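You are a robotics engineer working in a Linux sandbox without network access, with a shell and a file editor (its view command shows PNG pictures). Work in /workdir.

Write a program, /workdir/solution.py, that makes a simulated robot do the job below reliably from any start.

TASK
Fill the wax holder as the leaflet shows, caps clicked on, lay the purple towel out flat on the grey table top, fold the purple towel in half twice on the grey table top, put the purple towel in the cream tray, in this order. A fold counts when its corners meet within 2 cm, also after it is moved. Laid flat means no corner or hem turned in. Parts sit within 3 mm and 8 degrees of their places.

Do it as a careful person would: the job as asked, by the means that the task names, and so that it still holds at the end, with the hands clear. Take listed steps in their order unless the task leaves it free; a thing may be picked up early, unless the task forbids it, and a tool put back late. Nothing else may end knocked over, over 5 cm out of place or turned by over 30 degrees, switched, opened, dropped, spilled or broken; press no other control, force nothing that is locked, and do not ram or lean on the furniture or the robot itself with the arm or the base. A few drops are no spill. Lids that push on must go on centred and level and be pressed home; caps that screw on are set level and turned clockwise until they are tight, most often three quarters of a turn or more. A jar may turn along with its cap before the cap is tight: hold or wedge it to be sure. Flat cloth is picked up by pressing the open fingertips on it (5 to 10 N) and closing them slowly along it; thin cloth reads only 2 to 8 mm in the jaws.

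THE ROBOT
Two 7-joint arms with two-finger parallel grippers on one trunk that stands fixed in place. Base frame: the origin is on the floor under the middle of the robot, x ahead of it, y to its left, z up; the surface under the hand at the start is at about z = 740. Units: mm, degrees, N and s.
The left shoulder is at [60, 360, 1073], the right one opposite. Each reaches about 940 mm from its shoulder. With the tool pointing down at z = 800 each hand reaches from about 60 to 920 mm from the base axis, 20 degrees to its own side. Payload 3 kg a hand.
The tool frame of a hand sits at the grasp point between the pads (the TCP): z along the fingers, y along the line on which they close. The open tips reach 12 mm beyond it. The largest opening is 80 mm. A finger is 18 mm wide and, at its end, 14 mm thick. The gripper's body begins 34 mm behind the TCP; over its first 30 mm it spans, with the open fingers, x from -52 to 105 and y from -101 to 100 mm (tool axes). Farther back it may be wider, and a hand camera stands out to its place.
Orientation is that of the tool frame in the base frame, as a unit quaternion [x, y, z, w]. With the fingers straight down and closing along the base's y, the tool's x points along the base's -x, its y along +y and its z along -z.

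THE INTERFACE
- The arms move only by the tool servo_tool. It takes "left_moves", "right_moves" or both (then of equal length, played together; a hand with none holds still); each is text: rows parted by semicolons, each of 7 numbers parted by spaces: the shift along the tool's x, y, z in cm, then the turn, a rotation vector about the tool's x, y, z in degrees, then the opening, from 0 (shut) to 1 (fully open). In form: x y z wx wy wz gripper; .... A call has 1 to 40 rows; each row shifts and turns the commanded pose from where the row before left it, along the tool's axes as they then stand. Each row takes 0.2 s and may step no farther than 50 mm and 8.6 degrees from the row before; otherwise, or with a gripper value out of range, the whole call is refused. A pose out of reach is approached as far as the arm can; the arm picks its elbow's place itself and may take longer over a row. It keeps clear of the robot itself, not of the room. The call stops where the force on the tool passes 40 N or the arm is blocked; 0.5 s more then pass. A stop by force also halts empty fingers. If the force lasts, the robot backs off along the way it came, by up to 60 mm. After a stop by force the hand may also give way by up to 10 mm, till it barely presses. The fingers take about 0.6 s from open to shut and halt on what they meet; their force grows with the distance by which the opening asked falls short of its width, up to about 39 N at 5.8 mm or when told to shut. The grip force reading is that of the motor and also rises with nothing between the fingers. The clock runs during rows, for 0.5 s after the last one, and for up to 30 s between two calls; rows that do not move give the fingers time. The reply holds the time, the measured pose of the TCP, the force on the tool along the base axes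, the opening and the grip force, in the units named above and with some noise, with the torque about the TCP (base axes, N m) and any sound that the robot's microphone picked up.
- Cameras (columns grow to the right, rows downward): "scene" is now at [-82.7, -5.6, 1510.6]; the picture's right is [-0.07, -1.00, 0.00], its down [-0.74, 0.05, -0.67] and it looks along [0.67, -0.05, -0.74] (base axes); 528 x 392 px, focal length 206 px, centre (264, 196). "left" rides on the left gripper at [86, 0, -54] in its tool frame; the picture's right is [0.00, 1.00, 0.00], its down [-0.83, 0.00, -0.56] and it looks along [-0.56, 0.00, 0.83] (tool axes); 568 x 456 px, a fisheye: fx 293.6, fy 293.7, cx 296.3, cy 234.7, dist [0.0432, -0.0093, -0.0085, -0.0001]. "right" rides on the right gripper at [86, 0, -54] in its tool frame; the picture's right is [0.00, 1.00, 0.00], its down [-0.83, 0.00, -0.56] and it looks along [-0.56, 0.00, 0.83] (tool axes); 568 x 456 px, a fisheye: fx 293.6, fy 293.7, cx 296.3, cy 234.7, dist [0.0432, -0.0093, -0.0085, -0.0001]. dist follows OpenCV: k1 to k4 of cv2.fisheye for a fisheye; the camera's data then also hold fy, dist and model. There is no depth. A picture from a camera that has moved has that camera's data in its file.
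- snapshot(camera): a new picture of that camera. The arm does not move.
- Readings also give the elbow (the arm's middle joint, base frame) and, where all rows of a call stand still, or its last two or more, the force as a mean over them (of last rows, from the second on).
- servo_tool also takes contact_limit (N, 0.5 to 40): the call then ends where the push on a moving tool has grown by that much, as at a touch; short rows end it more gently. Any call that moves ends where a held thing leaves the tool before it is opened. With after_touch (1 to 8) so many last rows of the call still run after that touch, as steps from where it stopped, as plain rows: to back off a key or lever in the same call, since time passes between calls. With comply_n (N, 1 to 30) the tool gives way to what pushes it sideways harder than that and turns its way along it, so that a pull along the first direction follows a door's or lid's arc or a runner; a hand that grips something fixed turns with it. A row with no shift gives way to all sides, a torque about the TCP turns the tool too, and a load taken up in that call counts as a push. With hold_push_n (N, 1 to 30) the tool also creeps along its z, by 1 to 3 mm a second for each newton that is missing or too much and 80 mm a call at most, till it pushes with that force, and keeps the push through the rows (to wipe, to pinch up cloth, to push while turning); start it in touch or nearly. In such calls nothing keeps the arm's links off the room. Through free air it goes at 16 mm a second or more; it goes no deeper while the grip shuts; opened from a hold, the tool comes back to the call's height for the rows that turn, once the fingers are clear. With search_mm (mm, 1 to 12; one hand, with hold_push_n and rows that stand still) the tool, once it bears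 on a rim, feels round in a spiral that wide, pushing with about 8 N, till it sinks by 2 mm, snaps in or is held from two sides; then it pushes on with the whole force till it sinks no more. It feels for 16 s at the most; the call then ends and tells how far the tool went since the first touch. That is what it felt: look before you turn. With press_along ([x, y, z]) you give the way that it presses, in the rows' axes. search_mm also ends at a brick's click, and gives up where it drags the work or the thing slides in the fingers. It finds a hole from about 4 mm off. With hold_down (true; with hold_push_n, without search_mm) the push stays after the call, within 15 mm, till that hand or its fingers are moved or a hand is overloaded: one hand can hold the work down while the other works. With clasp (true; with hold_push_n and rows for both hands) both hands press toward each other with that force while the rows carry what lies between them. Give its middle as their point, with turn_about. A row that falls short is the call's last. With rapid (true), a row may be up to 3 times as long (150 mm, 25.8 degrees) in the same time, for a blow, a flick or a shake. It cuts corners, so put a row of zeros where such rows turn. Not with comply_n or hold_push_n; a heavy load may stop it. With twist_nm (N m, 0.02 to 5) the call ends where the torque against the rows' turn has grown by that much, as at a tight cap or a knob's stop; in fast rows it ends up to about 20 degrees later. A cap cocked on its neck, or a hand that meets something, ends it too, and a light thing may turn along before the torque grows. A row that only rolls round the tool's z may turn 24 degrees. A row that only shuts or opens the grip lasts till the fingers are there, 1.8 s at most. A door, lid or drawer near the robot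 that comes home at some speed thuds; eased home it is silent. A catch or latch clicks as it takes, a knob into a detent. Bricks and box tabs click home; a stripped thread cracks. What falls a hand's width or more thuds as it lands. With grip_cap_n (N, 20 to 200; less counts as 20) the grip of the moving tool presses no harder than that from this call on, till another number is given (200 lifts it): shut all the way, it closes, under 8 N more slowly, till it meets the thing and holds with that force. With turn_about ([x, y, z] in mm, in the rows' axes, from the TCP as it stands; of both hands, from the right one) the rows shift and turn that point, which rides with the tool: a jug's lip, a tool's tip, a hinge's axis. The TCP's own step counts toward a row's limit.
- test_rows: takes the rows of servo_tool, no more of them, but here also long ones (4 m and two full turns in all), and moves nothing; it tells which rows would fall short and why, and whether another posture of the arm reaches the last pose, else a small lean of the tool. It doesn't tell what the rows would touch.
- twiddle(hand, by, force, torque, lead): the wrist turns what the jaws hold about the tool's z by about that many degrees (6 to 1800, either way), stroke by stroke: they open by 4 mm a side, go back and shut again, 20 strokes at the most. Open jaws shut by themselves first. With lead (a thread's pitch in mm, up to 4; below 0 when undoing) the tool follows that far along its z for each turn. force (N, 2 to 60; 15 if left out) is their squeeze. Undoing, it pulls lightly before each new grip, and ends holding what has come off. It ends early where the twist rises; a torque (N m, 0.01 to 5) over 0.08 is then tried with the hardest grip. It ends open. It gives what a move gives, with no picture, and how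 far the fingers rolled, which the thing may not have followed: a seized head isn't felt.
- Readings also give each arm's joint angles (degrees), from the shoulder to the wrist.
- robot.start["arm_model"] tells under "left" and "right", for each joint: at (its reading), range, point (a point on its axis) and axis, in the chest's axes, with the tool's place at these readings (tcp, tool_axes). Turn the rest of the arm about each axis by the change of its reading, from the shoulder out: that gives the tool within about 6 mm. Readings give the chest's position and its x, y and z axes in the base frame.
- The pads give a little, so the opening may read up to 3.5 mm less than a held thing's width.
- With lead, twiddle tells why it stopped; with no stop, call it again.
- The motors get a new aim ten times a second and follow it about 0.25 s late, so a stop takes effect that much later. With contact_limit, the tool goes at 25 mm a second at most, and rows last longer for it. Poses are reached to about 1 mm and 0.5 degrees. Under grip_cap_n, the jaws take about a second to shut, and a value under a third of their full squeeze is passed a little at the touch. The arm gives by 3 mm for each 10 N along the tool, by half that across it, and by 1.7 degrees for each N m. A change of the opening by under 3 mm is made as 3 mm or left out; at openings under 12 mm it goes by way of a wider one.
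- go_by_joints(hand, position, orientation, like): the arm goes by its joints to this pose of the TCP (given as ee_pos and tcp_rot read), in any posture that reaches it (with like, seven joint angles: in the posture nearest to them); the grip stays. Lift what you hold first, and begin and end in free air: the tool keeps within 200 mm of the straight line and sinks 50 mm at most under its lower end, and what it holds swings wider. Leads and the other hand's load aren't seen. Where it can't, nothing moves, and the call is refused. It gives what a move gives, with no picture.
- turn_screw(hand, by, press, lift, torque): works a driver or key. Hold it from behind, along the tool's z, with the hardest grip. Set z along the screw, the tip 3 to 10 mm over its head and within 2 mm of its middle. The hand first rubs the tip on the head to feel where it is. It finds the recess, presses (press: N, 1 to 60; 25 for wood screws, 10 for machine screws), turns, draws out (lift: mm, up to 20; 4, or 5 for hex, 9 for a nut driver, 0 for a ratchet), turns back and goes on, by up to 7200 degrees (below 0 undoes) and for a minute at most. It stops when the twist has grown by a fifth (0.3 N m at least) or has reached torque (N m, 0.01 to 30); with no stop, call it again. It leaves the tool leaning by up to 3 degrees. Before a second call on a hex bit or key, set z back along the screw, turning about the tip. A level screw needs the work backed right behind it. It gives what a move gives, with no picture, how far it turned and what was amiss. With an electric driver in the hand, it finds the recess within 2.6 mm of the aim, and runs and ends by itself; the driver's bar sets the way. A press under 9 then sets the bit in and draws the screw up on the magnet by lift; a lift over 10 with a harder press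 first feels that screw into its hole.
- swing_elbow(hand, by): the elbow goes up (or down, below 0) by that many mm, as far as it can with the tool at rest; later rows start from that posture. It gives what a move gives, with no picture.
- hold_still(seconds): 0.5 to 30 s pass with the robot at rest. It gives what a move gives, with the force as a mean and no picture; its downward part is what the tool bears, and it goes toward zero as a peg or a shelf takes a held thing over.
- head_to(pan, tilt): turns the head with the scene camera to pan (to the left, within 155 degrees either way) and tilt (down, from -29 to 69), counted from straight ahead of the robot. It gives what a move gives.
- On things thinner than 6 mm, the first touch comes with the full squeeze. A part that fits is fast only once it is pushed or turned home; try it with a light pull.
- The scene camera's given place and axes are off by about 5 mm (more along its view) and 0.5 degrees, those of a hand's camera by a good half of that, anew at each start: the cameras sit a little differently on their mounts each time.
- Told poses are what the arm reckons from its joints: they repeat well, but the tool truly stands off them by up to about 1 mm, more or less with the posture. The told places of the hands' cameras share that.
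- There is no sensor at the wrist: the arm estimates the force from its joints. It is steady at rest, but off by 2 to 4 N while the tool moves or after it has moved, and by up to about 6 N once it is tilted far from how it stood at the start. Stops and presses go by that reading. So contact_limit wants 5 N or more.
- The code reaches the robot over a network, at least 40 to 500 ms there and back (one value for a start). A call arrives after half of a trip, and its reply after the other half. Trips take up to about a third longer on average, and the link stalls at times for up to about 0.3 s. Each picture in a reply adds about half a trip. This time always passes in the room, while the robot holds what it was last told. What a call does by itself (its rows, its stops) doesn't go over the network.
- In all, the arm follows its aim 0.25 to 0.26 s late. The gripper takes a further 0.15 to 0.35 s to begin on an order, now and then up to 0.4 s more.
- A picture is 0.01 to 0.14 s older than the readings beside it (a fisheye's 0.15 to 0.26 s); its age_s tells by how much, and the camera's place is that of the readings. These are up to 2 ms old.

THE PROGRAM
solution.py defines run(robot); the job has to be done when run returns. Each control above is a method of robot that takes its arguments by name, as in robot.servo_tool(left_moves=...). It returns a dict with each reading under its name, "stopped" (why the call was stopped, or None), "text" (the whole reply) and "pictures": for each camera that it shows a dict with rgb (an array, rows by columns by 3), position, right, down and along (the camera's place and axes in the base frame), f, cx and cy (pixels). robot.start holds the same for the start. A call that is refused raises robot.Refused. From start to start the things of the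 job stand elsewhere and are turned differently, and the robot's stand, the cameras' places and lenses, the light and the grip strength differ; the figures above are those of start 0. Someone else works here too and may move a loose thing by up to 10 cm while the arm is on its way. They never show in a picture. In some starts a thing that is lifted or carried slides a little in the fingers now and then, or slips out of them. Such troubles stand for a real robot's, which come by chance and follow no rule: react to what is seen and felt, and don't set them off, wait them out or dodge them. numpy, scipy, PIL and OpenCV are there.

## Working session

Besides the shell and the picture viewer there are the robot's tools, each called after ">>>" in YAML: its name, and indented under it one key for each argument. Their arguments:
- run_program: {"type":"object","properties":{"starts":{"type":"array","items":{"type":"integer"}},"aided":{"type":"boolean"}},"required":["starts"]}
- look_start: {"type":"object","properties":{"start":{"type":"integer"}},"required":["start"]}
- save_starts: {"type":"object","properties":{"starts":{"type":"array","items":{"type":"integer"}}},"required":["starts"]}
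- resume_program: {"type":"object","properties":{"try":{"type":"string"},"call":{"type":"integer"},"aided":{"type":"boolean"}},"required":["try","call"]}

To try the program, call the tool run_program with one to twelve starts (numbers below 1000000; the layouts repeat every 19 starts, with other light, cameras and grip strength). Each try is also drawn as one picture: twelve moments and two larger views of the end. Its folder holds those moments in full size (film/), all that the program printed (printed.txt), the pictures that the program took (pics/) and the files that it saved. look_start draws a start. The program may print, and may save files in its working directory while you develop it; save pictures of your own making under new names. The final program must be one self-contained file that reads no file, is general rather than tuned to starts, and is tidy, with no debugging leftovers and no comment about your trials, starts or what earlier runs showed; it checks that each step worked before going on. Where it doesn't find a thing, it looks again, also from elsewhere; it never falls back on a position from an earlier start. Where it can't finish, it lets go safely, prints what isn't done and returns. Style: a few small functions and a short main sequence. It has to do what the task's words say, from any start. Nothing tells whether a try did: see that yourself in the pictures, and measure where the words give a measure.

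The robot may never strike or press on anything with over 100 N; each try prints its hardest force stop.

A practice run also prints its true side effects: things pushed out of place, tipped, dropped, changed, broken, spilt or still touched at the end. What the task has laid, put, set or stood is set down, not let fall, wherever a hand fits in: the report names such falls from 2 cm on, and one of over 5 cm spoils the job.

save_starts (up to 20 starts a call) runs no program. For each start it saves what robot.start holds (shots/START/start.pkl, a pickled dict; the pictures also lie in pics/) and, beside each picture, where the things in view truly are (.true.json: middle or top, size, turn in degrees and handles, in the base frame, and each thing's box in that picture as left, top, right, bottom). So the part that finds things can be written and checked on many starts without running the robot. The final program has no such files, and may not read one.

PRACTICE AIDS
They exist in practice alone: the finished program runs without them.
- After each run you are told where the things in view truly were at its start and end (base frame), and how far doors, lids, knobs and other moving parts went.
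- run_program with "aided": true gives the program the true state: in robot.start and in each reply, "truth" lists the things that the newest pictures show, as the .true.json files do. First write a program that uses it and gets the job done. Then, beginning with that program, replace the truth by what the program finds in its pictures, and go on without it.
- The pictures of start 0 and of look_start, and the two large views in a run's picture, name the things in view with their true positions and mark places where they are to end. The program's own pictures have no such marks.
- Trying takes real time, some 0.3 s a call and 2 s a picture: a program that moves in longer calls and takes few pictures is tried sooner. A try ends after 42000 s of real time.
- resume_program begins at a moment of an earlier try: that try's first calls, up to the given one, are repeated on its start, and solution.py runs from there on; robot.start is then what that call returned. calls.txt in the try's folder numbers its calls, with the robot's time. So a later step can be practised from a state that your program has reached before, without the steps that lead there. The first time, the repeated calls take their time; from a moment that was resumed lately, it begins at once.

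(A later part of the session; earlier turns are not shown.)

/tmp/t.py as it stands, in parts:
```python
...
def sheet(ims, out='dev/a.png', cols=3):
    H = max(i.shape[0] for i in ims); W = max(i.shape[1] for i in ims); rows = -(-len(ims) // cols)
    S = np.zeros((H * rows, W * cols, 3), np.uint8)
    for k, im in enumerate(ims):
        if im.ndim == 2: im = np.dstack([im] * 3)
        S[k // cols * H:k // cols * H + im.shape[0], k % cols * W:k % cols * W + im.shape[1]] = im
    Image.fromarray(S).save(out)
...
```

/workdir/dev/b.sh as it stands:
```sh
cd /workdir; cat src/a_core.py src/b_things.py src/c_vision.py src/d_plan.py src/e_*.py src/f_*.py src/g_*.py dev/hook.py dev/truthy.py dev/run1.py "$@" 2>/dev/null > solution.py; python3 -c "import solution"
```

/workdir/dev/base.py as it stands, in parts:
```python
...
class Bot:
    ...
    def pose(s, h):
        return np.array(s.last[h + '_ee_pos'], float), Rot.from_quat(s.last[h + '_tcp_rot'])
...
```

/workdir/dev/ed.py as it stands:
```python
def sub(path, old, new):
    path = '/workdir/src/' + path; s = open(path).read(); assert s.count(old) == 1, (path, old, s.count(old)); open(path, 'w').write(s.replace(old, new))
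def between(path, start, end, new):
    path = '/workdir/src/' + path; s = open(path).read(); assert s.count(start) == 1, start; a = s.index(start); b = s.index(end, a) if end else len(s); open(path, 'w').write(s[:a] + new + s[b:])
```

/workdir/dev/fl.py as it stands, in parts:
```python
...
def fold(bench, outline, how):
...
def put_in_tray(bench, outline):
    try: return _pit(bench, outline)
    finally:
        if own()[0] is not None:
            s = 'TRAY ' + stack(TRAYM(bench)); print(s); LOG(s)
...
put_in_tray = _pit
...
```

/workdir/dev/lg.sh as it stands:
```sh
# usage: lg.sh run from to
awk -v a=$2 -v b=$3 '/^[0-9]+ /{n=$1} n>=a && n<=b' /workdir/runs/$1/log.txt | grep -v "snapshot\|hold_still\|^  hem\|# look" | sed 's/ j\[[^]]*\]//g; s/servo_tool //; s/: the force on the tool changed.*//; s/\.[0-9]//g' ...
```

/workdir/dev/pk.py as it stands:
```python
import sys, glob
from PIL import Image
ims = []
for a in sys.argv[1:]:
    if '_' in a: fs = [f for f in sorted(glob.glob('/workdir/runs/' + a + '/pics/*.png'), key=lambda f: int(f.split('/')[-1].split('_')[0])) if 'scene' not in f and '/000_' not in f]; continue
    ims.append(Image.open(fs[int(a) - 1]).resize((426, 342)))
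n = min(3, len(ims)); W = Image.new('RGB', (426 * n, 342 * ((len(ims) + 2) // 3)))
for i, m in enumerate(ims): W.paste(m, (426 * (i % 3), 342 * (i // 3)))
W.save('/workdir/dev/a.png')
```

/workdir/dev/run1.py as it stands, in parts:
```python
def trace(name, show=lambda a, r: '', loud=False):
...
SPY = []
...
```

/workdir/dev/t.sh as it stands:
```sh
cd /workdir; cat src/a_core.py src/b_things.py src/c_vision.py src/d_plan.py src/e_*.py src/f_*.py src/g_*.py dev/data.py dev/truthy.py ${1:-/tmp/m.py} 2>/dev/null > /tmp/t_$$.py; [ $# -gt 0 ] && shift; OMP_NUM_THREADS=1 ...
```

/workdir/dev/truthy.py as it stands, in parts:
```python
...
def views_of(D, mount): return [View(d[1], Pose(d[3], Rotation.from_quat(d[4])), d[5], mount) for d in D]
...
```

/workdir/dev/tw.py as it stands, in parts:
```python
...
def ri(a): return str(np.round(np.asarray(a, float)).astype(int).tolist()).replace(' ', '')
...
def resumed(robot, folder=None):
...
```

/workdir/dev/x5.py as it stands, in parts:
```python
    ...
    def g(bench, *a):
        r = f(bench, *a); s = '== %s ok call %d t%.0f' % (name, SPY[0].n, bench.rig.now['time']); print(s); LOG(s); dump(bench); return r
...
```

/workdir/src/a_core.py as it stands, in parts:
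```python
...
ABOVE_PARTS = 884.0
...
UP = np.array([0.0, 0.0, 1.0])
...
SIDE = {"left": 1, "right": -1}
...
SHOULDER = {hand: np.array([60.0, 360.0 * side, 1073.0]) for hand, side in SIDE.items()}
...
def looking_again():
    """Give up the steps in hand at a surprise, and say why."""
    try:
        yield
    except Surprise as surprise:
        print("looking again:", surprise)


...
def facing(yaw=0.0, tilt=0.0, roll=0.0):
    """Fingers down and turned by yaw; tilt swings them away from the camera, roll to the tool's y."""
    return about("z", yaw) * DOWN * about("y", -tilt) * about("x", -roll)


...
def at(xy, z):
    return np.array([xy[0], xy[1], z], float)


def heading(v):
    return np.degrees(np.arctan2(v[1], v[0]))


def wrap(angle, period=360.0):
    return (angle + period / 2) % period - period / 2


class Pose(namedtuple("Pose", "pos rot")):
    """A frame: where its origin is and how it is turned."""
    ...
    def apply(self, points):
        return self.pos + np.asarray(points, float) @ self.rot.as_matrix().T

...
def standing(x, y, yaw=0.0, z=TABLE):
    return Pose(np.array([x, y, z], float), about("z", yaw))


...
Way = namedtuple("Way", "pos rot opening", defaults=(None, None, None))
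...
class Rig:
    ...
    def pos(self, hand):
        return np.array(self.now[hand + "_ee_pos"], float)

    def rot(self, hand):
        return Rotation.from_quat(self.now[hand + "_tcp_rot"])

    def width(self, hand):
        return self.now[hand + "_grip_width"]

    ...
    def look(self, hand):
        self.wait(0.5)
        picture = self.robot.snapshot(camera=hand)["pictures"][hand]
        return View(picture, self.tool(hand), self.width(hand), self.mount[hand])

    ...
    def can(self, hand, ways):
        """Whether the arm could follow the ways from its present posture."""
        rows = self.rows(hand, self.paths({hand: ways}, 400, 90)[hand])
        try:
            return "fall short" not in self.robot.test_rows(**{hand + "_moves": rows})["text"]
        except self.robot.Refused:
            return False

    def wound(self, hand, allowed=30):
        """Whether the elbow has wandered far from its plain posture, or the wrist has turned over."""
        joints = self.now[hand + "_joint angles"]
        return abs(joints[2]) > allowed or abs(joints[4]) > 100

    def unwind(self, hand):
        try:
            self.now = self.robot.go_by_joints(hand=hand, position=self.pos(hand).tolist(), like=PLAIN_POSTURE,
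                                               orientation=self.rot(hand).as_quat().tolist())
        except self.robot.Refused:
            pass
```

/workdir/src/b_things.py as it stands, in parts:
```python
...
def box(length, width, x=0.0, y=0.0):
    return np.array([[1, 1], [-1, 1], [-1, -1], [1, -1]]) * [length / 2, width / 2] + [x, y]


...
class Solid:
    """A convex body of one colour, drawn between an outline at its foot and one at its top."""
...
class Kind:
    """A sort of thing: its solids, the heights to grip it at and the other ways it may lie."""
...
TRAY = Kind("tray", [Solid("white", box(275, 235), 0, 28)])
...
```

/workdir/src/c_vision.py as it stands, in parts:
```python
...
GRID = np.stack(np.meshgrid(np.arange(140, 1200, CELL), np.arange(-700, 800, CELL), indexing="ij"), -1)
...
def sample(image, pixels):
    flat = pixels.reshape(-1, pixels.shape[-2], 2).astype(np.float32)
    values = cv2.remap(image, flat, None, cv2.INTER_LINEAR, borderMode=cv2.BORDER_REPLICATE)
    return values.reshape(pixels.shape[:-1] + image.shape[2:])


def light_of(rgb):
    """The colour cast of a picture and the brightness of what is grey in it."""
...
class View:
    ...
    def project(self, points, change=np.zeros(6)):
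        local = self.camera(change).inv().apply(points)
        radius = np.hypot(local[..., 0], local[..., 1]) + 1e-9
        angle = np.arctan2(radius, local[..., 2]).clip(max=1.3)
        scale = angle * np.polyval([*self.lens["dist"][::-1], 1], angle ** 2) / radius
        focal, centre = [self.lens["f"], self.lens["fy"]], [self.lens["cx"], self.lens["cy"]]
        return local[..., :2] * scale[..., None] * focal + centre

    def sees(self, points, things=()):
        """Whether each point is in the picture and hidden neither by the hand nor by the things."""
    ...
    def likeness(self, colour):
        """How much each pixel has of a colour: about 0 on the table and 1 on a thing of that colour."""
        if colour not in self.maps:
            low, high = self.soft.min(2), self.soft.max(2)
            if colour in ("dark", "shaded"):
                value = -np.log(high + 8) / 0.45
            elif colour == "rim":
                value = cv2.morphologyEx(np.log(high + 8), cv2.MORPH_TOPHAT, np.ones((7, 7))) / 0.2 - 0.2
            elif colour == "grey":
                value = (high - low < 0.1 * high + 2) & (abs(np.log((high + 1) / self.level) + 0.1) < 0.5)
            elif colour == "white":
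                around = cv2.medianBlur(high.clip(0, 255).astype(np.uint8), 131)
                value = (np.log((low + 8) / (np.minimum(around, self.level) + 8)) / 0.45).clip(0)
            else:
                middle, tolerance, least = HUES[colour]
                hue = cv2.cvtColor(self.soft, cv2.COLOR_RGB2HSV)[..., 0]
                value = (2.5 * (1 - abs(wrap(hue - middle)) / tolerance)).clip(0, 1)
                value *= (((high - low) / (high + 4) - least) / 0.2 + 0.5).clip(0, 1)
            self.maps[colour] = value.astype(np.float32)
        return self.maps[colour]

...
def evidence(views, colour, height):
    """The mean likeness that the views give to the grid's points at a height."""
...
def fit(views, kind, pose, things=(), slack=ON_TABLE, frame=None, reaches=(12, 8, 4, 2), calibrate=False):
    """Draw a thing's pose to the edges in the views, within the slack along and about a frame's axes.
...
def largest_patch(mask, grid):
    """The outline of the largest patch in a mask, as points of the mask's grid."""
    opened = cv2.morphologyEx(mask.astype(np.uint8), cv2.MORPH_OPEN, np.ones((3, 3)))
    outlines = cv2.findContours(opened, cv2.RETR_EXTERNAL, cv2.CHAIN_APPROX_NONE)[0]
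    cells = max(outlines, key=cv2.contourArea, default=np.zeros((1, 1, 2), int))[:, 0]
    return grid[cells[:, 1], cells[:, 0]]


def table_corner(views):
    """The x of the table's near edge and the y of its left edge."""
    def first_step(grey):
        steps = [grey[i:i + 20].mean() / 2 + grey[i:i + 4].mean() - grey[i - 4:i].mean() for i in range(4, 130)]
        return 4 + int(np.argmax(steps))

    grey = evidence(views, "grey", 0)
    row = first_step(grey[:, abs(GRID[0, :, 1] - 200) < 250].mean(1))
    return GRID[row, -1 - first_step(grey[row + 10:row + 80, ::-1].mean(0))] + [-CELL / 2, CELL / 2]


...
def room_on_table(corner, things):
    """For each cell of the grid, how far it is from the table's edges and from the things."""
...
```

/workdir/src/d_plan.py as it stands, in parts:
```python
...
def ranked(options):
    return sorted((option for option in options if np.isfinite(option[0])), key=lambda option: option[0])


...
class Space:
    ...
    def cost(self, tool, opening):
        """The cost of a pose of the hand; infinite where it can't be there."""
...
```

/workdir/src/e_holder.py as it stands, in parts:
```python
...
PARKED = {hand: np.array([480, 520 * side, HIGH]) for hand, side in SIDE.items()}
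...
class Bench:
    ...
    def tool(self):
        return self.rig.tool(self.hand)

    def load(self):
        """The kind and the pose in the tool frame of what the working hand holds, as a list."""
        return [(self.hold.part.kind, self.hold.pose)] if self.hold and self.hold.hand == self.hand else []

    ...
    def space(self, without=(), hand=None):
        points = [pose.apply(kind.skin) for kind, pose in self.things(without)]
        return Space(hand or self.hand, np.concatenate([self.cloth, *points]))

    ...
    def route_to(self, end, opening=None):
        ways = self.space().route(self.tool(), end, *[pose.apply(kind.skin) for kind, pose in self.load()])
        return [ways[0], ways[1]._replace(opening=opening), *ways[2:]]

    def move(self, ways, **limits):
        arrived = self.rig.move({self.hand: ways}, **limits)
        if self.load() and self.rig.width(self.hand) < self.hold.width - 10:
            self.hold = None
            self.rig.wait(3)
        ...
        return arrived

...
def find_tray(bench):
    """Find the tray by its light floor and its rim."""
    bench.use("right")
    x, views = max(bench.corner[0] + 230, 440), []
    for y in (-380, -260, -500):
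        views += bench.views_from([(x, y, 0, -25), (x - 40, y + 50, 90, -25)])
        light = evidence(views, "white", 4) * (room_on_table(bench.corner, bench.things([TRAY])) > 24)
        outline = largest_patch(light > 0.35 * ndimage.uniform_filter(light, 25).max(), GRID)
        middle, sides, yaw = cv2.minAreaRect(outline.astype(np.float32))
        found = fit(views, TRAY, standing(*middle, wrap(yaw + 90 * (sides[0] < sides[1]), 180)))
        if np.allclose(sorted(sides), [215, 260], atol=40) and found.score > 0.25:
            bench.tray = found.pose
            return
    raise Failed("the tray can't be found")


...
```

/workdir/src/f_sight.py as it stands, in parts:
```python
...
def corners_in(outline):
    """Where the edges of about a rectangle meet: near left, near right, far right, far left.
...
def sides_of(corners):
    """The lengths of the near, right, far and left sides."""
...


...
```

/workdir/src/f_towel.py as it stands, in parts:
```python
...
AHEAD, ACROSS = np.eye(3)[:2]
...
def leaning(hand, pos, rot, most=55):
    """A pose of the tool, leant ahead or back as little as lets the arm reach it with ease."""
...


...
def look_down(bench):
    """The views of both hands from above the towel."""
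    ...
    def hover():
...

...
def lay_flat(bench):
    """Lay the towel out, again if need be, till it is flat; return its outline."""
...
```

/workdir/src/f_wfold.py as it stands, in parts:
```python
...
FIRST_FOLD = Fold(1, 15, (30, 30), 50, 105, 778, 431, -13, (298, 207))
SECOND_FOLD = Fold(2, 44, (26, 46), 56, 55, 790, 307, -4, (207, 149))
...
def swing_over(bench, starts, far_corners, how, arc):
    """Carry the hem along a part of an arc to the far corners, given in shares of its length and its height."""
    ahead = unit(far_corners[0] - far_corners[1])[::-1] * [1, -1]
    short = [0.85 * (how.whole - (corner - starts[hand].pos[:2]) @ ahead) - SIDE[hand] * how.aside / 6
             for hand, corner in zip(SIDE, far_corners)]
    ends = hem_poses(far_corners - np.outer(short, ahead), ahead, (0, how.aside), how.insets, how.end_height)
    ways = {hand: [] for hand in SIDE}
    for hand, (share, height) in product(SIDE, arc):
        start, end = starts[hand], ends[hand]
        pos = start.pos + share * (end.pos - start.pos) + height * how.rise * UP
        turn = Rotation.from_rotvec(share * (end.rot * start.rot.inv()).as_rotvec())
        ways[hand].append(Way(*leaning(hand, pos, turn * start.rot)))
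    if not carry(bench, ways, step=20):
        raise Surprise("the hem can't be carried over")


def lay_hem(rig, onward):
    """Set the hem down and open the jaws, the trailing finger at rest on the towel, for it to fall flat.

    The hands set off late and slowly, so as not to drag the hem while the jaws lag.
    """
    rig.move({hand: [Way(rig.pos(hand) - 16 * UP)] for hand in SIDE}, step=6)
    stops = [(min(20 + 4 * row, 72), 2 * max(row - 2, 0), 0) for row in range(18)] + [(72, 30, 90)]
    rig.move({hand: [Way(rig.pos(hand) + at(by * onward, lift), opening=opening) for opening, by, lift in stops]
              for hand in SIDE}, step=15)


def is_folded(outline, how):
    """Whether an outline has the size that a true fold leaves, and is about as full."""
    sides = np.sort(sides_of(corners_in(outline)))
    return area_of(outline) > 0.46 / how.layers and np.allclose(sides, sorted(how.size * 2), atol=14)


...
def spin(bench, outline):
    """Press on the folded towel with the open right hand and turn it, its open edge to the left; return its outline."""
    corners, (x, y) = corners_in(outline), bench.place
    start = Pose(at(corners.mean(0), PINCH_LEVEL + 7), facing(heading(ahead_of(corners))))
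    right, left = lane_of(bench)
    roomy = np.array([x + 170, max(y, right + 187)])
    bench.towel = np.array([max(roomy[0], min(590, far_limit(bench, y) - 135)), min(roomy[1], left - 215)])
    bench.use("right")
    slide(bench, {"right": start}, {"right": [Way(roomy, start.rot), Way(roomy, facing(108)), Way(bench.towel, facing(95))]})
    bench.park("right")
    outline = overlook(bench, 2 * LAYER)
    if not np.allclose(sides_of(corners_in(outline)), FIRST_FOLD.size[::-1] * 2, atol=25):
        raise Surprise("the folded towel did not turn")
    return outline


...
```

View /workdir/dev/a.png

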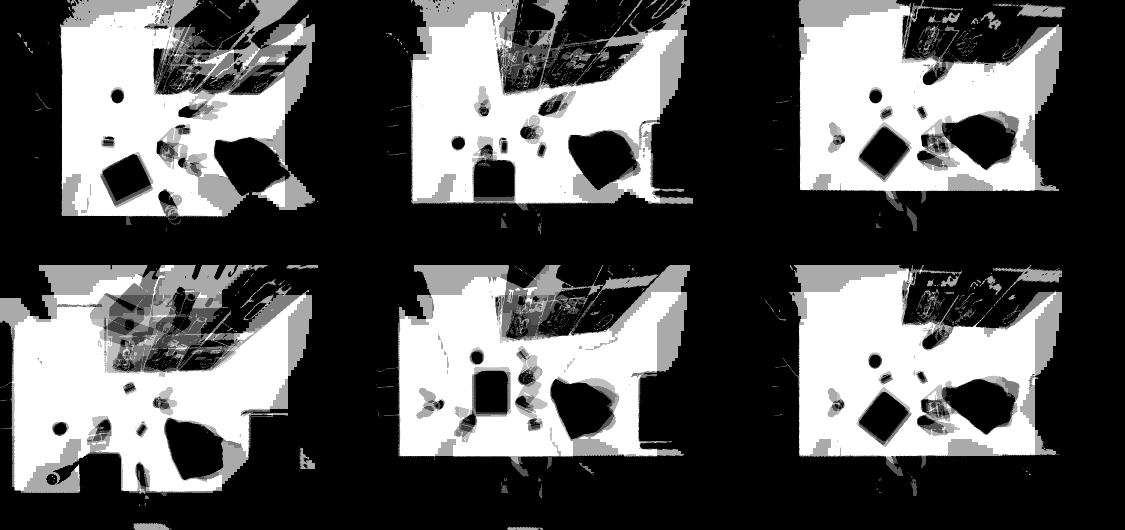

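```bash
cd /workdir; cat > /tmp/m.py <<'E'
def ld(run,k): return pickle.load(open('%s/d%03d.pkl'%(run,k),'rb'))
G=lambda a: np.dstack([(a*255).clip(0,255).astype(np.uint8)[::-1,::-1]]*3)
vs=views_of([ld('runs/110_start352',k) for k in range(1,5)],np.zeros(6)); ims=[G(evidence(vs,'grey',0))]
for v in vs:
    P=np.array([[410,500,740],[420,50,740],[600,550,740],[900,500,740],[300,400,740],[350,500,740]],float)
    print(v.level, np.round(light_of(cv2.GaussianBlur(v.lens['rgb'].astype(np.float32),(0,0),.9))[0],2), np.round(sample(v.soft,v.project(P))[v.sees(P)]).astype(int).tolist())
vs=views_of([ld('runs/110_start355',k) for k in range(82,88)],ld('runs/110_start355',82)[6])
ims+=[G(evidence(vs[:2],'white',4)),G(1-evidence(vs[:2],'grey',4))]
for v in vs[:2]:
    P=np.array([[565,-435,744],[460,-435,744],[565,-250,740],[565,-620,740]],float); print(v.level,np.round(sample(v.soft,v.project(P))).astype(int).tolist())
sheet(ims,cols=3)
E
sh dev/t.sh
```

```text
94.99523 [1.03 1.   0.97] [[77, 77, 76], [114, 114, 114], [65, 65, 64], [58, 57, 55], [84, 70, 63], [97, 81, 74]]
87.421234 [1.03 1.   0.96] [[58, 58, 57], [67, 68, 66]]
84.11752 [1.03 1.   0.96] [[123, 123, 126], [125, 105, 96]]
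84.89129 [1.04 1.01 0.96] [[116, 117, 120], [60, 59, 59], [57, 57, 55], [122, 104, 94]]
95.89302 [[132, 126, 115], [113, 106, 98], [103, 104, 105], [79, 79, 79]]
81.945816 [[121, 115, 105], [111, 105, 96], [95, 95, 96], [83, 83, 83]]
```

View /workdir/dev/a.png

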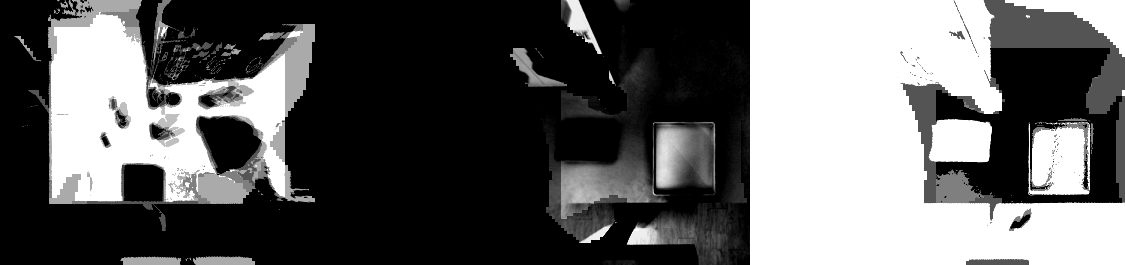

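```bash
cd /workdir; PYTHONPATH=dev python3 - <<'E'
from ed import *
sub('c_vision.py','row = first_step(grey[:, abs(GRID[0, :, 1] - 200) < 250].mean(1))','row = first_step(np.percentile(grey[:, abs(GRID[0, :, 1] - 230) < 300], 65, axis=1))')
sub('c_vision.py','(abs(np.log((high + 1) / self.level) + 0.1) < 0.5)','(abs(np.log((high + 1) / self.level)) < 0.6)\n            elif colour == "cream":\n                value = np.log((self.soft[..., 0] + 8) / (self.soft[..., 2] + 8)) / 0.12')
E
cat > dev/tc3.py <<'E'
def ld(run,k): return pickle.load(open('%s/d%03d.pkl'%(run,k),'rb'))
sets,trays=pickle.load(open('dev/tc.pkl','rb')); out=[]
CREAM=Kind("tray", [Solid("cream", box(275, 235), 26, 28)])
for run,k,t,corner in trays:
    ds=[ld(run,k),ld(run,k+1)]; views=views_of(ds,ds[0][6]); corner=corner+[-10,10]; row=[]
    for col in ('white','cream'):
        on=room_on_table(corner,[])>24; on&=(GRID[...,0]<corner[0]+430)&(GRID[...,1]<t['centre'][1]+380)
        e=evidence(views,col,4)*on
        outline=largest_patch(e>0.35*ndimage.uniform_filter(e,25).max() if col=='white' else e>0.5*ndimage.uniform_filter(e,25).max(),GRID)
        middle,sides,yaw=cv2.minAreaRect(outline.astype(np.float32)); g=standing(*middle, wrap(yaw + 90 * (sides[0] < sides[1]), 180))
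        row+=[*sorted(sides),np.linalg.norm(g.pos[:2]-t['centre'][:2])]
    for kind in (TRAY,CREAM):
        f=fit(views,kind,g); row+=[*(f.pose.pos[:2]-t['centre'][:2]),wrap(heading(f.pose.rot.apply([1,0,0]))-t['yaw'],90),100*f.score]
    out.append(row)
out=np.array(out); np.set_printoptions(linewidth=200,suppress=True,precision=1)
print(np.percentile(out,[0,5,50,95,100],axis=0))
E
sh dev/t.sh dev/tc2.py & sh dev/t.sh dev/tc3.py; wait
```

```text
100:-11,10 114:-9,10 116:-1,6 118:-11,8 120:-5,10 131:-9,6 133:-9,6 134:-9,4 136:-11,12 137:-11,12 139:-5,10 140:-9,10 141:-9,6 143:-13,8 145:-9,10 147:-11,8 152:-5,6 155:-7,0 157:-7,6 160:-9,10 163:-11,10 165:-9,8 171:-13,6 173:-13,10 176:-7,10 178:-13,10 183:-13,10 189:-11,12 192:-9,10 195:1,10 209:-9,2 211:-17,10 216:-13,10 221:-13,10 229:-13,12 234:-13,10 240:-5,2 242:-11,8 249:-13,10 253:-9,10 257:-13,4 258:-15,14 230:-9,-2 259:-13,6 329:-9,10 338:-13,12 307:-11,8 308:-11,12 309:-7,6 323:-5,6 324:-13,8 350:-9,14 351:-11,8 352:-5,12 353:-15,14 355:-9,8 358:-13,8 359:-13,14 360:-11,4
[[200.  248.    9.5 244.  288.    1.4  -1.1  -1.1  -0.7  34.4  -1.2  -5.6  -0.8  44. ]
 [204.  256.   11.1 244.  288.    1.4  -0.8  -0.9  -0.2  48.6  -0.6  -3.4  -0.5  46.2]
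 [212.  264.   14.2 248.  292.    4.2  -0.2  -0.    0.1  73.9   2.6  -0.2   0.   61.6]
 [232.  268.   17.7 256.  296.    7.4   0.7   1.    0.3  86.3   4.4   2.6   0.3  78.5]
 [236.  272.   21.  264.  296.   11.    1.6   1.4   0.6  90.9   5.1   3.7   0.6  86.9]]
```

```bash
cd /workdir; PYTHONPATH=dev python3 - <<'E'
from ed import *
sub('e_holder.py','Find the tray by its light floor and its rim.','Find the tray by its tint and its light rim.')
sub('e_holder.py','light = evidence(views, "white", 4)','cream = evidence(views, "cream", 4)')
sub('e_holder.py','largest_patch(light > 0.35 * ndimage.uniform_filter(light, 25).max(), GRID)','largest_patch((cream > 0.5) & (GRID[..., 0] < x + 300), GRID)')
sub('e_holder.py','[215, 260], atol=40) and found.score > 0.25','[245, 285], atol=40) and found.score > 0.2')
E
sed -i "s/else e>0.5\*ndimage.uniform_filter(e,25).max()/else e>0.5/; s/on&=.*/on\&=GRID[...,0]<max(corner[0]+230,440)+300/; s/for col in ('white','cream')/for col in ('cream',)/; s/for kind in (TRAY,CREAM)/for kind in (TRAY,)/; s/row+=\[\*sorted(sides),/row+=[100*room_at(e,np.array([t['centre']]))[0],*sorted(sides),/" dev/tc3.py; sh dev/t.sh dev/tc3.py
W=200 sh dev/lg.sh 110_start353 380 396; grep -B3 -A12 "^37[7-9] \|^38[0-9] " runs/110_start360/log.txt | grep "OVER\|hold_push" | sed 's/ j\[[^]]*\]//g' | cut -c1-200
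```

```text
[[ 43.3 240.  280.    1.4  -1.1  -1.1  -0.7  34.4]
 [ 46.5 244.  288.    1.4  -0.8  -0.9  -0.2  48.6]
 [ 67.1 248.  292.    4.2  -0.2  -0.    0.1  73.9]
 [ 98.2 256.  296.    7.6   0.7   1.    0.3  86.3]
 [109.1 264.  296.   11.    1.6   1.3   0.6  90.8]]
380 go_by_joints {'hand': 'left', 'position': [479, 520, 1060], 'like': [0, 0, 0, 130, 0, 55, 0], 'orientation': [-0009999990000015002, 0999990000015001, 0, -0009999990000015002]} t776 []
381 {} | r n17 [622,20,782] F[0,0,1] w79/0 t780 []
382 {'contact_limit': 6} | r n5 [623,19,761] F[-0,0,2] w79/0 t782 []
383 {'hold_push_n': 4} | r n4 [622,19,760] F[-0,1,3] w79/0 t784 []
384 {'hold_push_n': 4} | r n23 [623,27,760] F[-1,0,3] w79/0 t789 []
   # REL d081 [('[624,27,760]', 79)]
385 {} | r n9 [623,27,844] F[0,0,0] w79/0 t792 []
386 {} | r n26 [479,-520,1059] F[-1,-1,1] w79/0 t798 []
387 go_by_joints {'hand': 'right', 'position': [479, -520, 1059], 'like': [0, 0, 0, 130, 0, 55, 0], 'orientation': [0009999975000093751, 0999975000093752, 0019999950000187503, 0]} t799 []
388 {} | l n15 [624,137,1001] F[-2,2,0] w79/0 | r n15 [624,-82,999] F[-1,-0,0] w79/0 t803 []
   # OVER d083 seen [[484,133],[474,-65],[764,-75],[789,102]] sides [198,291,178,306] area 053 own [[774,100,743],[484,133,743],[500,134,751],[784,97,749]] open 08 gaps [292,276,16,10,302,286]
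393 {} | l n2 [630,138,1000] F[-2,1,1] w79/0 | r n2 [630,-81,1000] F[-1,-0,0] w79/0 t808 []
380 servo_tool {'hold_push_n': 4} | r n4 [618.3,-48.9,760.3] F[-1.8,0.5,3.6] w79.9/0.1 t664.7 []
381 servo_tool {'hold_push_n': 4} | r n24 [620.6,-31.9,759.6] F[-1.5,0.3,5.8] w79.8/0.1 t670.0 []
   # OVER d086 seen [[467,58],[483,-142],[774,-114],[773,65]] sides [201,293,179,306] area 0.462 own [[761,59,743],[467,59,743],[480,57,752],[773,58,754]] open 0.49 gaps [294,281,13,12,306,293]
   # OVER d088 seen [[464,57],[480,-147],[776,-119],[775,62]] sides [204,298,181,311] area 0.482 own [[761,59,743],[467,59,743],[480,57,752],[773,58,754]] open 0.49 gaps [294,281,13,12,306,293]
```

```bash
cd /workdir; sed -i 's/(cream > 0.5)/(cream > 0.35)/' src/e_holder.py; sed -i 's/else e>0.5/else e>0.35/' dev/tc3.py; sh dev/t.sh dev/tc3.py; grep -n "OVER\|# F2" runs/110_start350/log.txt | sed -n '5,9p' | cut -c1-110; python3 dev/pk.py 110_start353 80 82 83 110_start360 83 85 86
```

```text
[[ 43.3 248.  288.    1.4  -1.1 -12.8  -0.7  34.4]
 [ 46.5 248.  292.    1.4  -0.8  -0.9  -0.2  47.7]
 [ 67.1 252.  296.    3.6  -0.2  -0.    0.1  74. ]
 [ 98.2 260.  300.    8.2   0.7   1.    0.3  86.3]
 [109.1 268.  300.   13.    1.6   1.3   0.6  90.9]]
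589:   # OVER d074 seen [[521,89],[522,-211],[721,-216],[725,87]] sides [300,199,303,204] area 0.501 own [[719
609:   # OVER d076 seen [[520,29],[539,-170],[832,-141],[823,56]] sides [200,295,198,304] area 0.488 own [[822
646:   # OVER d082 seen [[593,42],[609,-167],[762,-167],[762,42]] sides [209,153,209,169] area 0.274 own [[732
648:   # F2 w[6.4, 7.6] pre far[12,-3] near[15,-4] | L257 seen[6,5] mid[4,-2] end[-33,-26] moved[-1,0] | ib,it
656:   # OVER d084 seen [[589,39],[603,-166],[768,-164],[768,40]] sides [205,164,204,179] area 0.285 own [[732
```

View /workdir/dev/a.png

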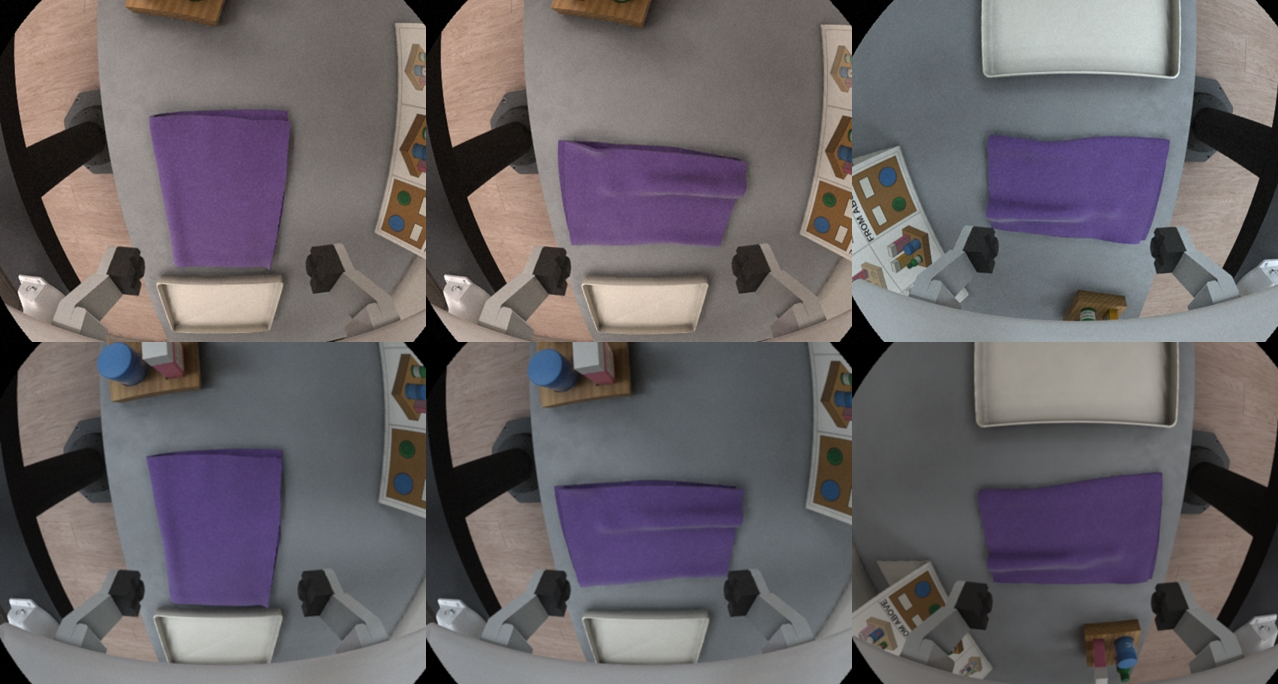

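```bash
cd /workdir; sed -i 's/(cream > 0.35)/(cream > 0.5)/' src/e_holder.py; PYTHONPATH=dev python3 - <<'E'
from ed import *
between('f_wfold.py','def lay_hem','def is_folded','''def lay_hem(rig, onward):
    """Set the hem down and slowly open the jaws, the trailing finger at rest on the towel, for it to fall flat."""
    rig.move({hand: [Way(rig.pos(hand) - 16 * UP)] for hand in SIDE}, step=6)
    stops = [(min(by, 30), 0) for by in range(0, 37, 2)] + [(30, 90)]
    rig.move({hand: [Way(rig.pos(hand) + at(by * onward, lift), opening=rig.width(hand) + 9 + 2 * by) for by, lift in stops]
              for hand in SIDE}, step=15)


''')
between('f_wfold.py','    short = [','    ends = hem_poses','''    short = [0.85 * (how.whole - (corner - starts[hand].pos[:2]) @ ahead) for hand, corner in zip(SIDE, far_corners)]
''')
sub('f_wfold.py','min(roomy[1], left - 215)','min(roomy[1] - 35, left - 215)')
sub('f_wfold.py','''its open edge to the left; return its outline."""''','''its open edge to the left; return its outline.

    A last pull toward the crease draws out the ripples.
    """''')
E
grep "OVER\|choose_corners\|take_corners\|draw_nearer\|towel_place\|# pinch\|# hang" runs/110_start350/log.txt | sed -n '18,44p' | sed 's/ gaps.*//; s/sides.*area/area/' | cut -c1-190; grep "search.*leaflet" runs/110_start350/log.txt | head -1; grep towel_place runs/110_start350/log.txt
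```

```text
   # pinch 22.5s True
   # OVER d074 seen [[521,89],[522,-211],[721,-216],[725,87]] area 0.501 own [[719,-215,746],[723,74,750],[726,89,745],[722,-204,743]] open 0.51
   # OVER d076 seen [[520,29],[539,-170],[832,-141],[823,56]] area 0.488 own [[822,54,746],[534,28,750],[519,31,745],[810,56,743]] open 0.51
   # OVER d082 seen [[593,42],[609,-167],[762,-167],[762,42]] area 0.274 own [[732,41,749],[769,29,743],[732,39,764],[727,43,743]] open 0.28
   # OVER d084 seen [[589,39],[603,-166],[768,-164],[768,40]] area 0.285 own [[732,41,749],[769,29,743],[732,39,764],[727,43,743]] open 0.28
   # draw_nearer 0.0s False
   # choose_corners 0.4s [('left', '12', '[768,29]', '42', 1), ('right', '13', '[587,32]', '142', -1)]
   # pinch 30.4s True
   # take_corners RAISED Surprise("the towel's corner can't be taken")
   # hang 16.8s 0
   # OVER d087 seen [[521,-26],[547,-155],[875,-146],[883,64]] area 0.516 own [[679,-41,743],[505,-52,743],[895,57,743],[791,-11,745]] open 0.53
   # draw_nearer 0.0s False
   # choose_corners 0.4s [('left', '10', '[895,55]', '32', 1), ('right', '13', '[507,-53]', '168', -1)]
   # pinch 20.1s True
   # pinch 26.8s True
   # take_corners 74.6s None
   # hang 33.5s 284.2
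   # OVER d093 seen [[515,113],[474,-230],[763,-268],[789,75]] area 0.768 own [[755,-265,743],[469,-224,735],[505,106,743],[700,111,747]] open 0.78
   # draw_nearer 0.0s False
   # choose_corners 0.8s [('left', '10', '[701,109]', '87', 1), ('right', '14', '[508,107]', '135', -1)]
   # pinch 24.3s True
   # take_corners RAISED Surprise("the towel's corner can't be taken")
   # hang 12.8s 0
   # OVER d096 seen [[527,-13],[521,-108],[881,-150],[887,15]] area 0.404 own [[769,-37,743],[765,-102,743],[631,-57,743],[509,-33,745]] open 0.42
   # draw_nearer 0.0s False
   # choose_corners 0.4s [('right', '17', '[865,-163]', '-73', -1), ('left', '10', '[510,-34]', '160', 1)]
   # pinch 26.6s True
   # search 1.4s leaflet [1101.7,66.5,740.0] y6 t0 sc 0.51
   # towel_place 0.1s [506.         -55.17277734]
```

```bash
cd /workdir; grep "OVER\|choose_corners\|# pinch\|# hang" runs/110_start350/log.txt | sed -n '32,200p' | sed 's/ gaps.*//; s/seen.*area/area/; s/ own.*//' | tr -d "'" | tr '\n' ' ' | sed 's/# OVER/\n/g; s/   # //g; s/choose_corners [0-9.]*s//g; s/ [0-9.]*s / /g' | cut -c1-170; echo; W=150 sh dev/lg.sh 110_start350 795 830 | grep -v "OVER\|draw_n" | head -40
```

```text
pinch True pinch True hang 285.1    
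 d102 area 0.479  [(right, 11, [776,-180], -10, 1), (left, 11, [533,122], 103, -1)] pinch True pinch True hang 284.4    
 d108 area 0.917  [(left, 9, [777,161], 52, 1), (right, 13, [488,132], 137, -1)] pinch True pinch False hang 0    
 d112 area 0.318  [(left, 11, [783,3], 81, 1), (right, 13, [556,-91], 165, -1)]    
 d114 area 0.396  [(left, 30, [816,27], 97, 1), (right, 5, [554,-88], 159, -1)]    
 d116 area 0.396  [(left, 5, [554,-87], 159, 1)]    
 d118 area 0.396  [(right, 45, [846,-182], -80, -1), (left, 34, [569,-122], -130, 1)]    
 d120 area 0.397  [(left, 29, [816,28], 97, 1), (right, 6, [554,-88], 159, -1)]    
 d122 area 0.396  [(right, 49, [910,-116], -21, -1), (left, 6, [554,-87], 160, 1)]    
 d124 area 0.397  [(right, 43, [873,-172], -56, 1), (left, 30, [816,28], 97, -1)]    
 d126 area 0.396  [(left, 28, [817,28], 97, -1)]    
 d128 area 0.396  [(right, 44, [877,-168], -53, -1)]    
 d130 area 0.397  [(left, 7, [555,-87], 159, 1)]    
 d132 area 0.397  [(right, 44, [848,-182], -79, -1), (left, 33, [568,-122], -131, 1)]    
 d134 area 0.397  [(right, 49, [904,-129], -25, -1), (left, 8, [555,-87], 160, 1)]    
 d136 area 0.397  [(right, 49, [907,-124], -24, -1)]    
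 d138 area 0.397  [(left, 27, [816,28], 98, 1), (right, 7, [555,-87], 160, -1)]    
 d140 area 0.396  [(left, 44, [695,-20], 103, 1)]    
 d142 area 0.397  [(right, 44, [876,-170], -54, 1), (left, 29, [817,28], 97, -1)] 

795 test_rows {} tNone ['right hand would fall short: row 2, 3, 4, 5 (row 2: the arm would meet the other arm; short by 191 mm and 73 degrees; another
796 test_rows {} tNone ['right hand would fall short: row 2, 3, 4, 5 (row 2: the arm would meet the other arm; short by 194 mm and 58 degrees; another
797 test_rows {} tNone ['right hand would fall short: row 2, 3, 4, 5 (row 2: the arm would meet the other arm; short by 193 mm and 59 degrees; another
798 test_rows {} tNone ['right hand would fall short: row 2, 3, 4, 5 (row 2: the arm would meet the other arm; short by 193 mm and 59 degrees; no clea
799 test_rows {} tNone ['right hand would fall short: row 2, 3, 4, 5 (row 2: the arm would meet the other arm; short by 199 mm and 17 degrees; another
800 test_rows {} tNone ['right hand would fall short: row 2, 3, 4, 5 (row 2: the arm would meet the other arm; short by 199 mm and 15 degrees; another
801 test_rows {} tNone ['right hand would fall short: row 2, 3, 4, 5 (row 2: the arm would meet the other arm; short by 198 mm and 22 degrees; another
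802 test_rows {} tNone ['right hand would fall short: row 2, 3, 4, 5 (row 2: the arm would meet the other arm; short by 198 mm and 24 degrees; another
803 test_rows {} tNone ['right hand would fall short: row 2, 3, 4, 5 (row 2: the arm would meet the other arm; short by 198 mm and 31 degrees; another
   # take_corners RAISED Surprise("the towel's corner can't be taken")
804 {} | l n12 [634,-44,958] F[-0,-0,0] w79/0 | r n12 [538,101,955] F[-0,-0,1] w79/0 t1234 ['left hand out of reach, approached as far as the arm can:
   # lies_flat 0s False
   # choose_corners 0s [('right', '49', '[904,-129]', '-25', -1), ('left', '8', '[555,-87]', '160', 1)]
809 {} | l n24 [634,-44,958] F[-1,-0,0] w79/0 t1239 ['left hand out of reach, approached as far as the arm can: row 2 (row 2: the arm would meet the o
810 test_rows {} tNone ['right hand would fall short: row 2, 3, 4, 5, 6 (row 2: the arm would meet the other arm; short by 131 mm and 61 degrees; anot
811 test_rows {} tNone ['right hand would fall short: row 2, 3, 4, 5, 6 (row 2: the arm would meet the other arm; short by 131 mm and 61 degrees; anot
812 test_rows {} tNone ['right hand would fall short: row 2, 3, 4, 5, 6 (row 2: the arm would meet the other arm; short by 130 mm and 56 degrees; anot
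813 test_rows {} tNone ['right hand would fall short: row 2, 3, 4, 5, 6 (row 2: the arm would meet the other arm; short by 130 mm and 56 degrees; anot
814 test_rows {} tNone ['right hand would fall short: row 2, 3, 4, 5, 6 (row 2: the arm would meet the other arm; short by 131 mm and 66 degrees; anot
815 test_rows {} tNone ['right hand would fall short: row 2, 3, 4, 5, 6 (row 2: the arm would meet the other arm; short by 131 mm and 65 degrees; anot
   # take_corners RAISED Surprise("the towel's corner can't be taken")
816 {} | l n12 [634,-44,958] F[-0,-0,0] w79/0 | r n12 [538,101,955] F[-0,-0,1] w79/0 t1241 ['left hand out of reach, approached as far as the arm can:
   # lies_flat 0s False
   # choose_corners 0s [('right', '49', '[907,-124]', '-24', -1)]
821 {} | l n24 [634,-44,958] F[-0,-0,0] w79/0 t1245 ['left hand out of reach, approached as far as the arm can: row 2 (row 2: the arm would meet the o
822 test_rows {} tNone ['right hand would fall short: row 2, 3, 4, 5, 6 (row 2: the arm would meet the other arm; short by 131 mm and 62 degrees; anot
823 test_rows {} tNone ['right hand would fall short: row 2, 3, 4, 5, 6 (row 2: the arm would meet the other arm; short by 131 mm and 61 degrees; anot
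824 test_rows {} tNone ['right hand would fall short: row 2, 3, 4, 5, 6 (row 2: the arm would meet the other arm; short by 130 mm and 56 degrees; anot
825 test_rows {} tNone ['right hand would fall short: row 2, 3, 4, 5, 6 (row 2: the arm would meet the other arm; short by 131 mm and 66 degrees; anot
   # take_corners RAISED Surprise("the towel's corner can't be taken")
826 {} | l n12 [634,-44,958] F[-0,-0,0] w79/0 | r n12 [538,101,955] F[-0,-0,1] w79/0 t1247 ['left hand out of reach, approached as far as the arm can:
   # lies_flat 0s False
   # choose_corners 0s [('left', '27', '[816,28]', '98', 1), ('right', '7', '[555,-87]', '160', -1)]
```

```bash
cd /workdir; n=$(grep -n "OVER d112" runs/110_start350/log.txt | cut -d: -f1); sed -n "$((n-14)),$((n+45))p" runs/110_start350/log.txt | grep -v "snapshot\|hold_still\|# look\|test_rows\|OVER\|draw_n\|lies_flat" | sed 's/servo_tool //; s/ F\[[^]]*\]//g; s/\.[0-9]//g; s/ hand out of reach, approached as far as the arm can//g' | cut -c1-250 | head -22
```

```text
   # hang 18s 0
634 {} | l n40 [652,-56,905] w3/38 j[-1,55,52,80,-45,66,-33] t1146 []
635 {} | l n13 [622,-54,872] w3/39 j[22,41,18,91,-15,51,-45] t1148 ['left: row 4 (row 4: the arm would meet the other arm; short by 15 mm and 0 degrees)']
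636 {} | l n8 [622,-54,872] w3/38 j[22,41,18,91,-15,51,-45] t1149 ['left: row 1 (row 1: the arm would meet the other arm; short by 15 mm and 0 degrees)']
637 {} | l n5 [622,-55,819] w3/39 j[25,46,14,90,-14,46,-46] t1151 ['left: row 4 (row 4: the arm would meet the other arm; short by 13 mm and 0 degrees)']
   # REL d110 [('[622,-55,820]', 3)]
638 {} | l n11 [617,-55,819] w26/0 j[25,45,14,91,-14,45,-46] t1152 ['left: row 1 (row 1: the arm would meet the other arm; short by 8 mm and 0 degrees)']
639 {} | l n17 [616,-55,833] w26/0 j[26,43,12,92,-12,46,-47] | r n17 [518,141,864] w51/0 j[34,38,16,96,-13,48,53] t1153 ['left: row 1 (row 1: the arm would meet the other arm; short by 19 mm and 0 degrees)', 'right: row 1 (row 1: the arm would meet t
   # choose_corners 0s [('left', '11', '[783,3]', '81', 1), ('right', '13', '[556,-91]', '165', -1)]
644 {} | r n29 [518,140,868] w79/0 j[34,38,16,96,-13,48,53] t1158 ['right: row 1 (row 1: the arm would meet the other arm; short by 19 mm and 0 degrees)']
645 go_by_joints {'hand': 'right', 'position': [518, 140, 868], 'like': [0, 0, 0, 130, 0, 55, 0], 'orientation': [-022993907421692945, 0997351052909976, -0009997351052909976, 0]} t1159 []
   # take_corners RAISED Surprise("the towel's corner can't be taken")
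657 {} | l n17 [632,-46,957] w79/0 j[25,34,14,87,-11,60,-48] | r n17 [540,103,955] w79/0 j[90,44,-58,95,39,65,10] t1164 ['right: row 6 (row 6: the arm would meet the other arm; short by 20 mm and 4 degrees)']
   # choose_corners 0s [('left', '30', '[816,27]', '97', 1), ('right', '5', '[554,-88]', '159', -1)]
662 {} | r n26 [538,101,955] w79/0 j[90,43,-58,96,39,65,10] t1168 ['right: row 2 (row 2: the arm would meet the other arm; short by 21 mm and 0 degrees)']
   # take_corners RAISED Surprise("the towel's corner can't be taken")
666 {} | l n12 [634,-44,959] w79/0 j[25,34,14,87,-11,60,-49] | r n12 [538,101,955] w79/0 j[90,43,-58,96,39,65,10] t1170 ['left: row 2 (row 2: the arm would meet the other arm; short by 9 mm and 1 degrees)', 'right: row 2 (row 2: the arm would meet th
   # choose_corners 0s [('left', '5', '[554,-87]', '159', 1)]
671 {} | r n26 [538,101,955] w79/0 j[90,43,-58,96,39,65,10] t1174 ['right: row 2 (row 2: the arm would meet the other arm; short by 22 mm and 0 degrees)']
```

```bash
cd /workdir; awk '$1>=612 && $1<=633' runs/110_start350/log.txt | grep -v "snapshot\|hold_still\|test_rows\|#" | sed 's/servo_tool //; s/ F\[[^]]*\]//g; s/\.[0-9]//g; s/ hand out of reach, approached as far as the arm can//g; s/.like.*}//' | cut -c1-210; python3 - <<'E'
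from PIL import Image
im=Image.open('/workdir/runs/110_start350/film.png'); w,h=im.size; im.crop((0,int(h*.6),w,h)).resize((1000,int(1000*.4*h/w))).save('/workdir/dev/a.png')
E
```

```text
612 {} | l n3 [755,142,773] w4/38 j[-2,59,27,77,-30,51,-141] t1113 []
613 {} | l n1 [755,142,773] w4/39 j[-2,59,27,77,-30,50,-141] t1114 []
614 {} | l n2 [741,141,805] w4/38 j[-4,54,29,83,-30,51,-144] t1116 []
618 {} | l n4 [731,206,804] w4/39 j[-10,49,26,92,-28,46,-134] t1118 []
621 {} | r n27 [513,116,839] w51/0 j[32,37,15,102,-14,42,53] t1124 []
624 {} | r n4 [518,141,827] w51/0 j[34,42,15,96,-14,44,53] t1127 ['right: row 2 (row 2: the arm would meet the other arm; short by 7 mm and 0 degrees)']
631 {} | r n30 [518,140,854] w51/0 j[34,39,16,96,-14,46,53] t1129 ['right: row 2 (row 2: the arm would meet the other arm; short by 27 mm and 0 degrees)']
632 {} | l n18 [675,76,1040] w3/38 j[-29,61,85,86,-61,88,-72] t1134 []
633 {} | l n12 [620,-54,1180] w3/38 j[-2,51,79,59,-52,102,-33] t1137 []
```

View /workdir/dev/a.png

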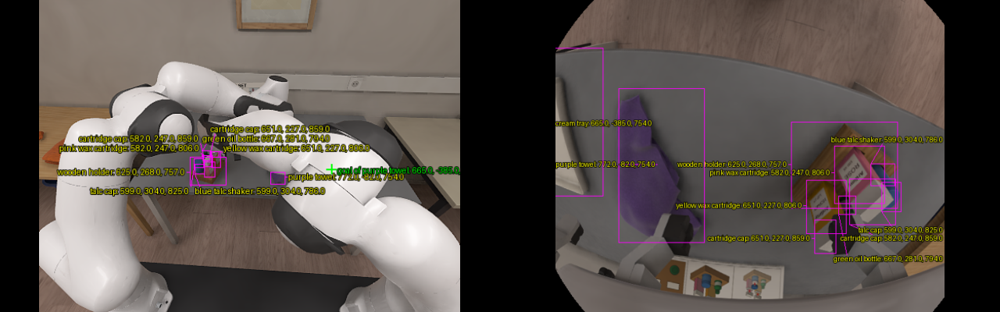

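```bash
cd /workdir; PYTHONPATH=dev python3 - <<'E'
from ed import *
between('e_holder.py','    def park','    def use','''    def draw_back(self):
        """Draw the hand out a little from under or over the other arm."""
        (pos, rot), space = self.tool(), self.space()
        poses = [Pose(pos + shift, rot) for shift in product((-60, 0, 60), np.array([0, 40, 90]) * SIDE[self.hand], (-30, 10, 120))]
        options = ranked((space.cost(pose, 80) + np.linalg.norm(pose.pos - SHOULDER[self.hand]), [Way(*pose)]) for pose in poses)
        for _, ways in options:
            if self.rig.can(self.hand, ways):
                return self.move(ways)

    def park(self, hand):
        """Take a hand to its side, keeping low on the way so as to pass under the other arm."""
        self.hand = hand
        for _ in range(4):
            ways = self.route_to(Pose(at(PARKED[hand], ABOVE_PARTS + 25), facing()))
            if self.move([*ways[:-1], Way(PARKED[hand])]) or "other arm" not in self.rig.now["text"]:
                break
            self.draw_back()
        if not self.load():
            self.rig.unwind(hand)

''')
between('f_towel.py','    def hover','    return [rig.look(hand) for hand in SIDE]','''    def hover():
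        return rig.move({hand: [Way(at(rig.pos(hand), max(rig.pos(hand)[2], 950))),
                                Way(*leaning(hand, above + 110 * side * ACROSS, facing(-90 * side, -10)), 80)]
                         for hand, side in SIDE.items()})

    arrived = hover()
    for hand in sorted(SIDE, key=lambda hand: rig.pos(hand)[0]):
        if not arrived or rig.wound(hand, 70):
            bench.park(hand)
            arrived = hover()
''')
E
cat dev/x7.py; cat > dev/x21.py <<'E'
trace('look_down', lambda a, r: [ri(a[0].rig.pos(h)) for h in SIDE])
def run(robot):
    bench = resumed(robot); rig = bench.rig; bench.towel = np.array([720., -80]); look_down(bench); print([ri(rig.pos(h)) for h in SIDE], SPY[0].n)
    with looking_again():
        o = fold(bench, lay_flat(bench), FIRST_FOLD); o = spin(bench, o); print('spun', SPY[0].n, ri(sides_of(corners_in(o))))
        return put_in_tray(bench, fold(bench, o, SECOND_FOLD))
E
sh dev/b.sh dev/tw.py dev/fl.py dev/x21.py
```

```text
def run(robot):
    bench = resumed(robot); bench.cloth = at(bench.towel, 750)[None]
    try: put_towel_away(bench)
    except (Failed, Surprise) as e: print(repr(e))
    leave(bench)
    t, op = own()
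    if t is not None: print('END own', ri(t), 'gaps', ri([np.linalg.norm((t[i] - t[j])[:2]) for i in range(4) for j in range(i)]))
```

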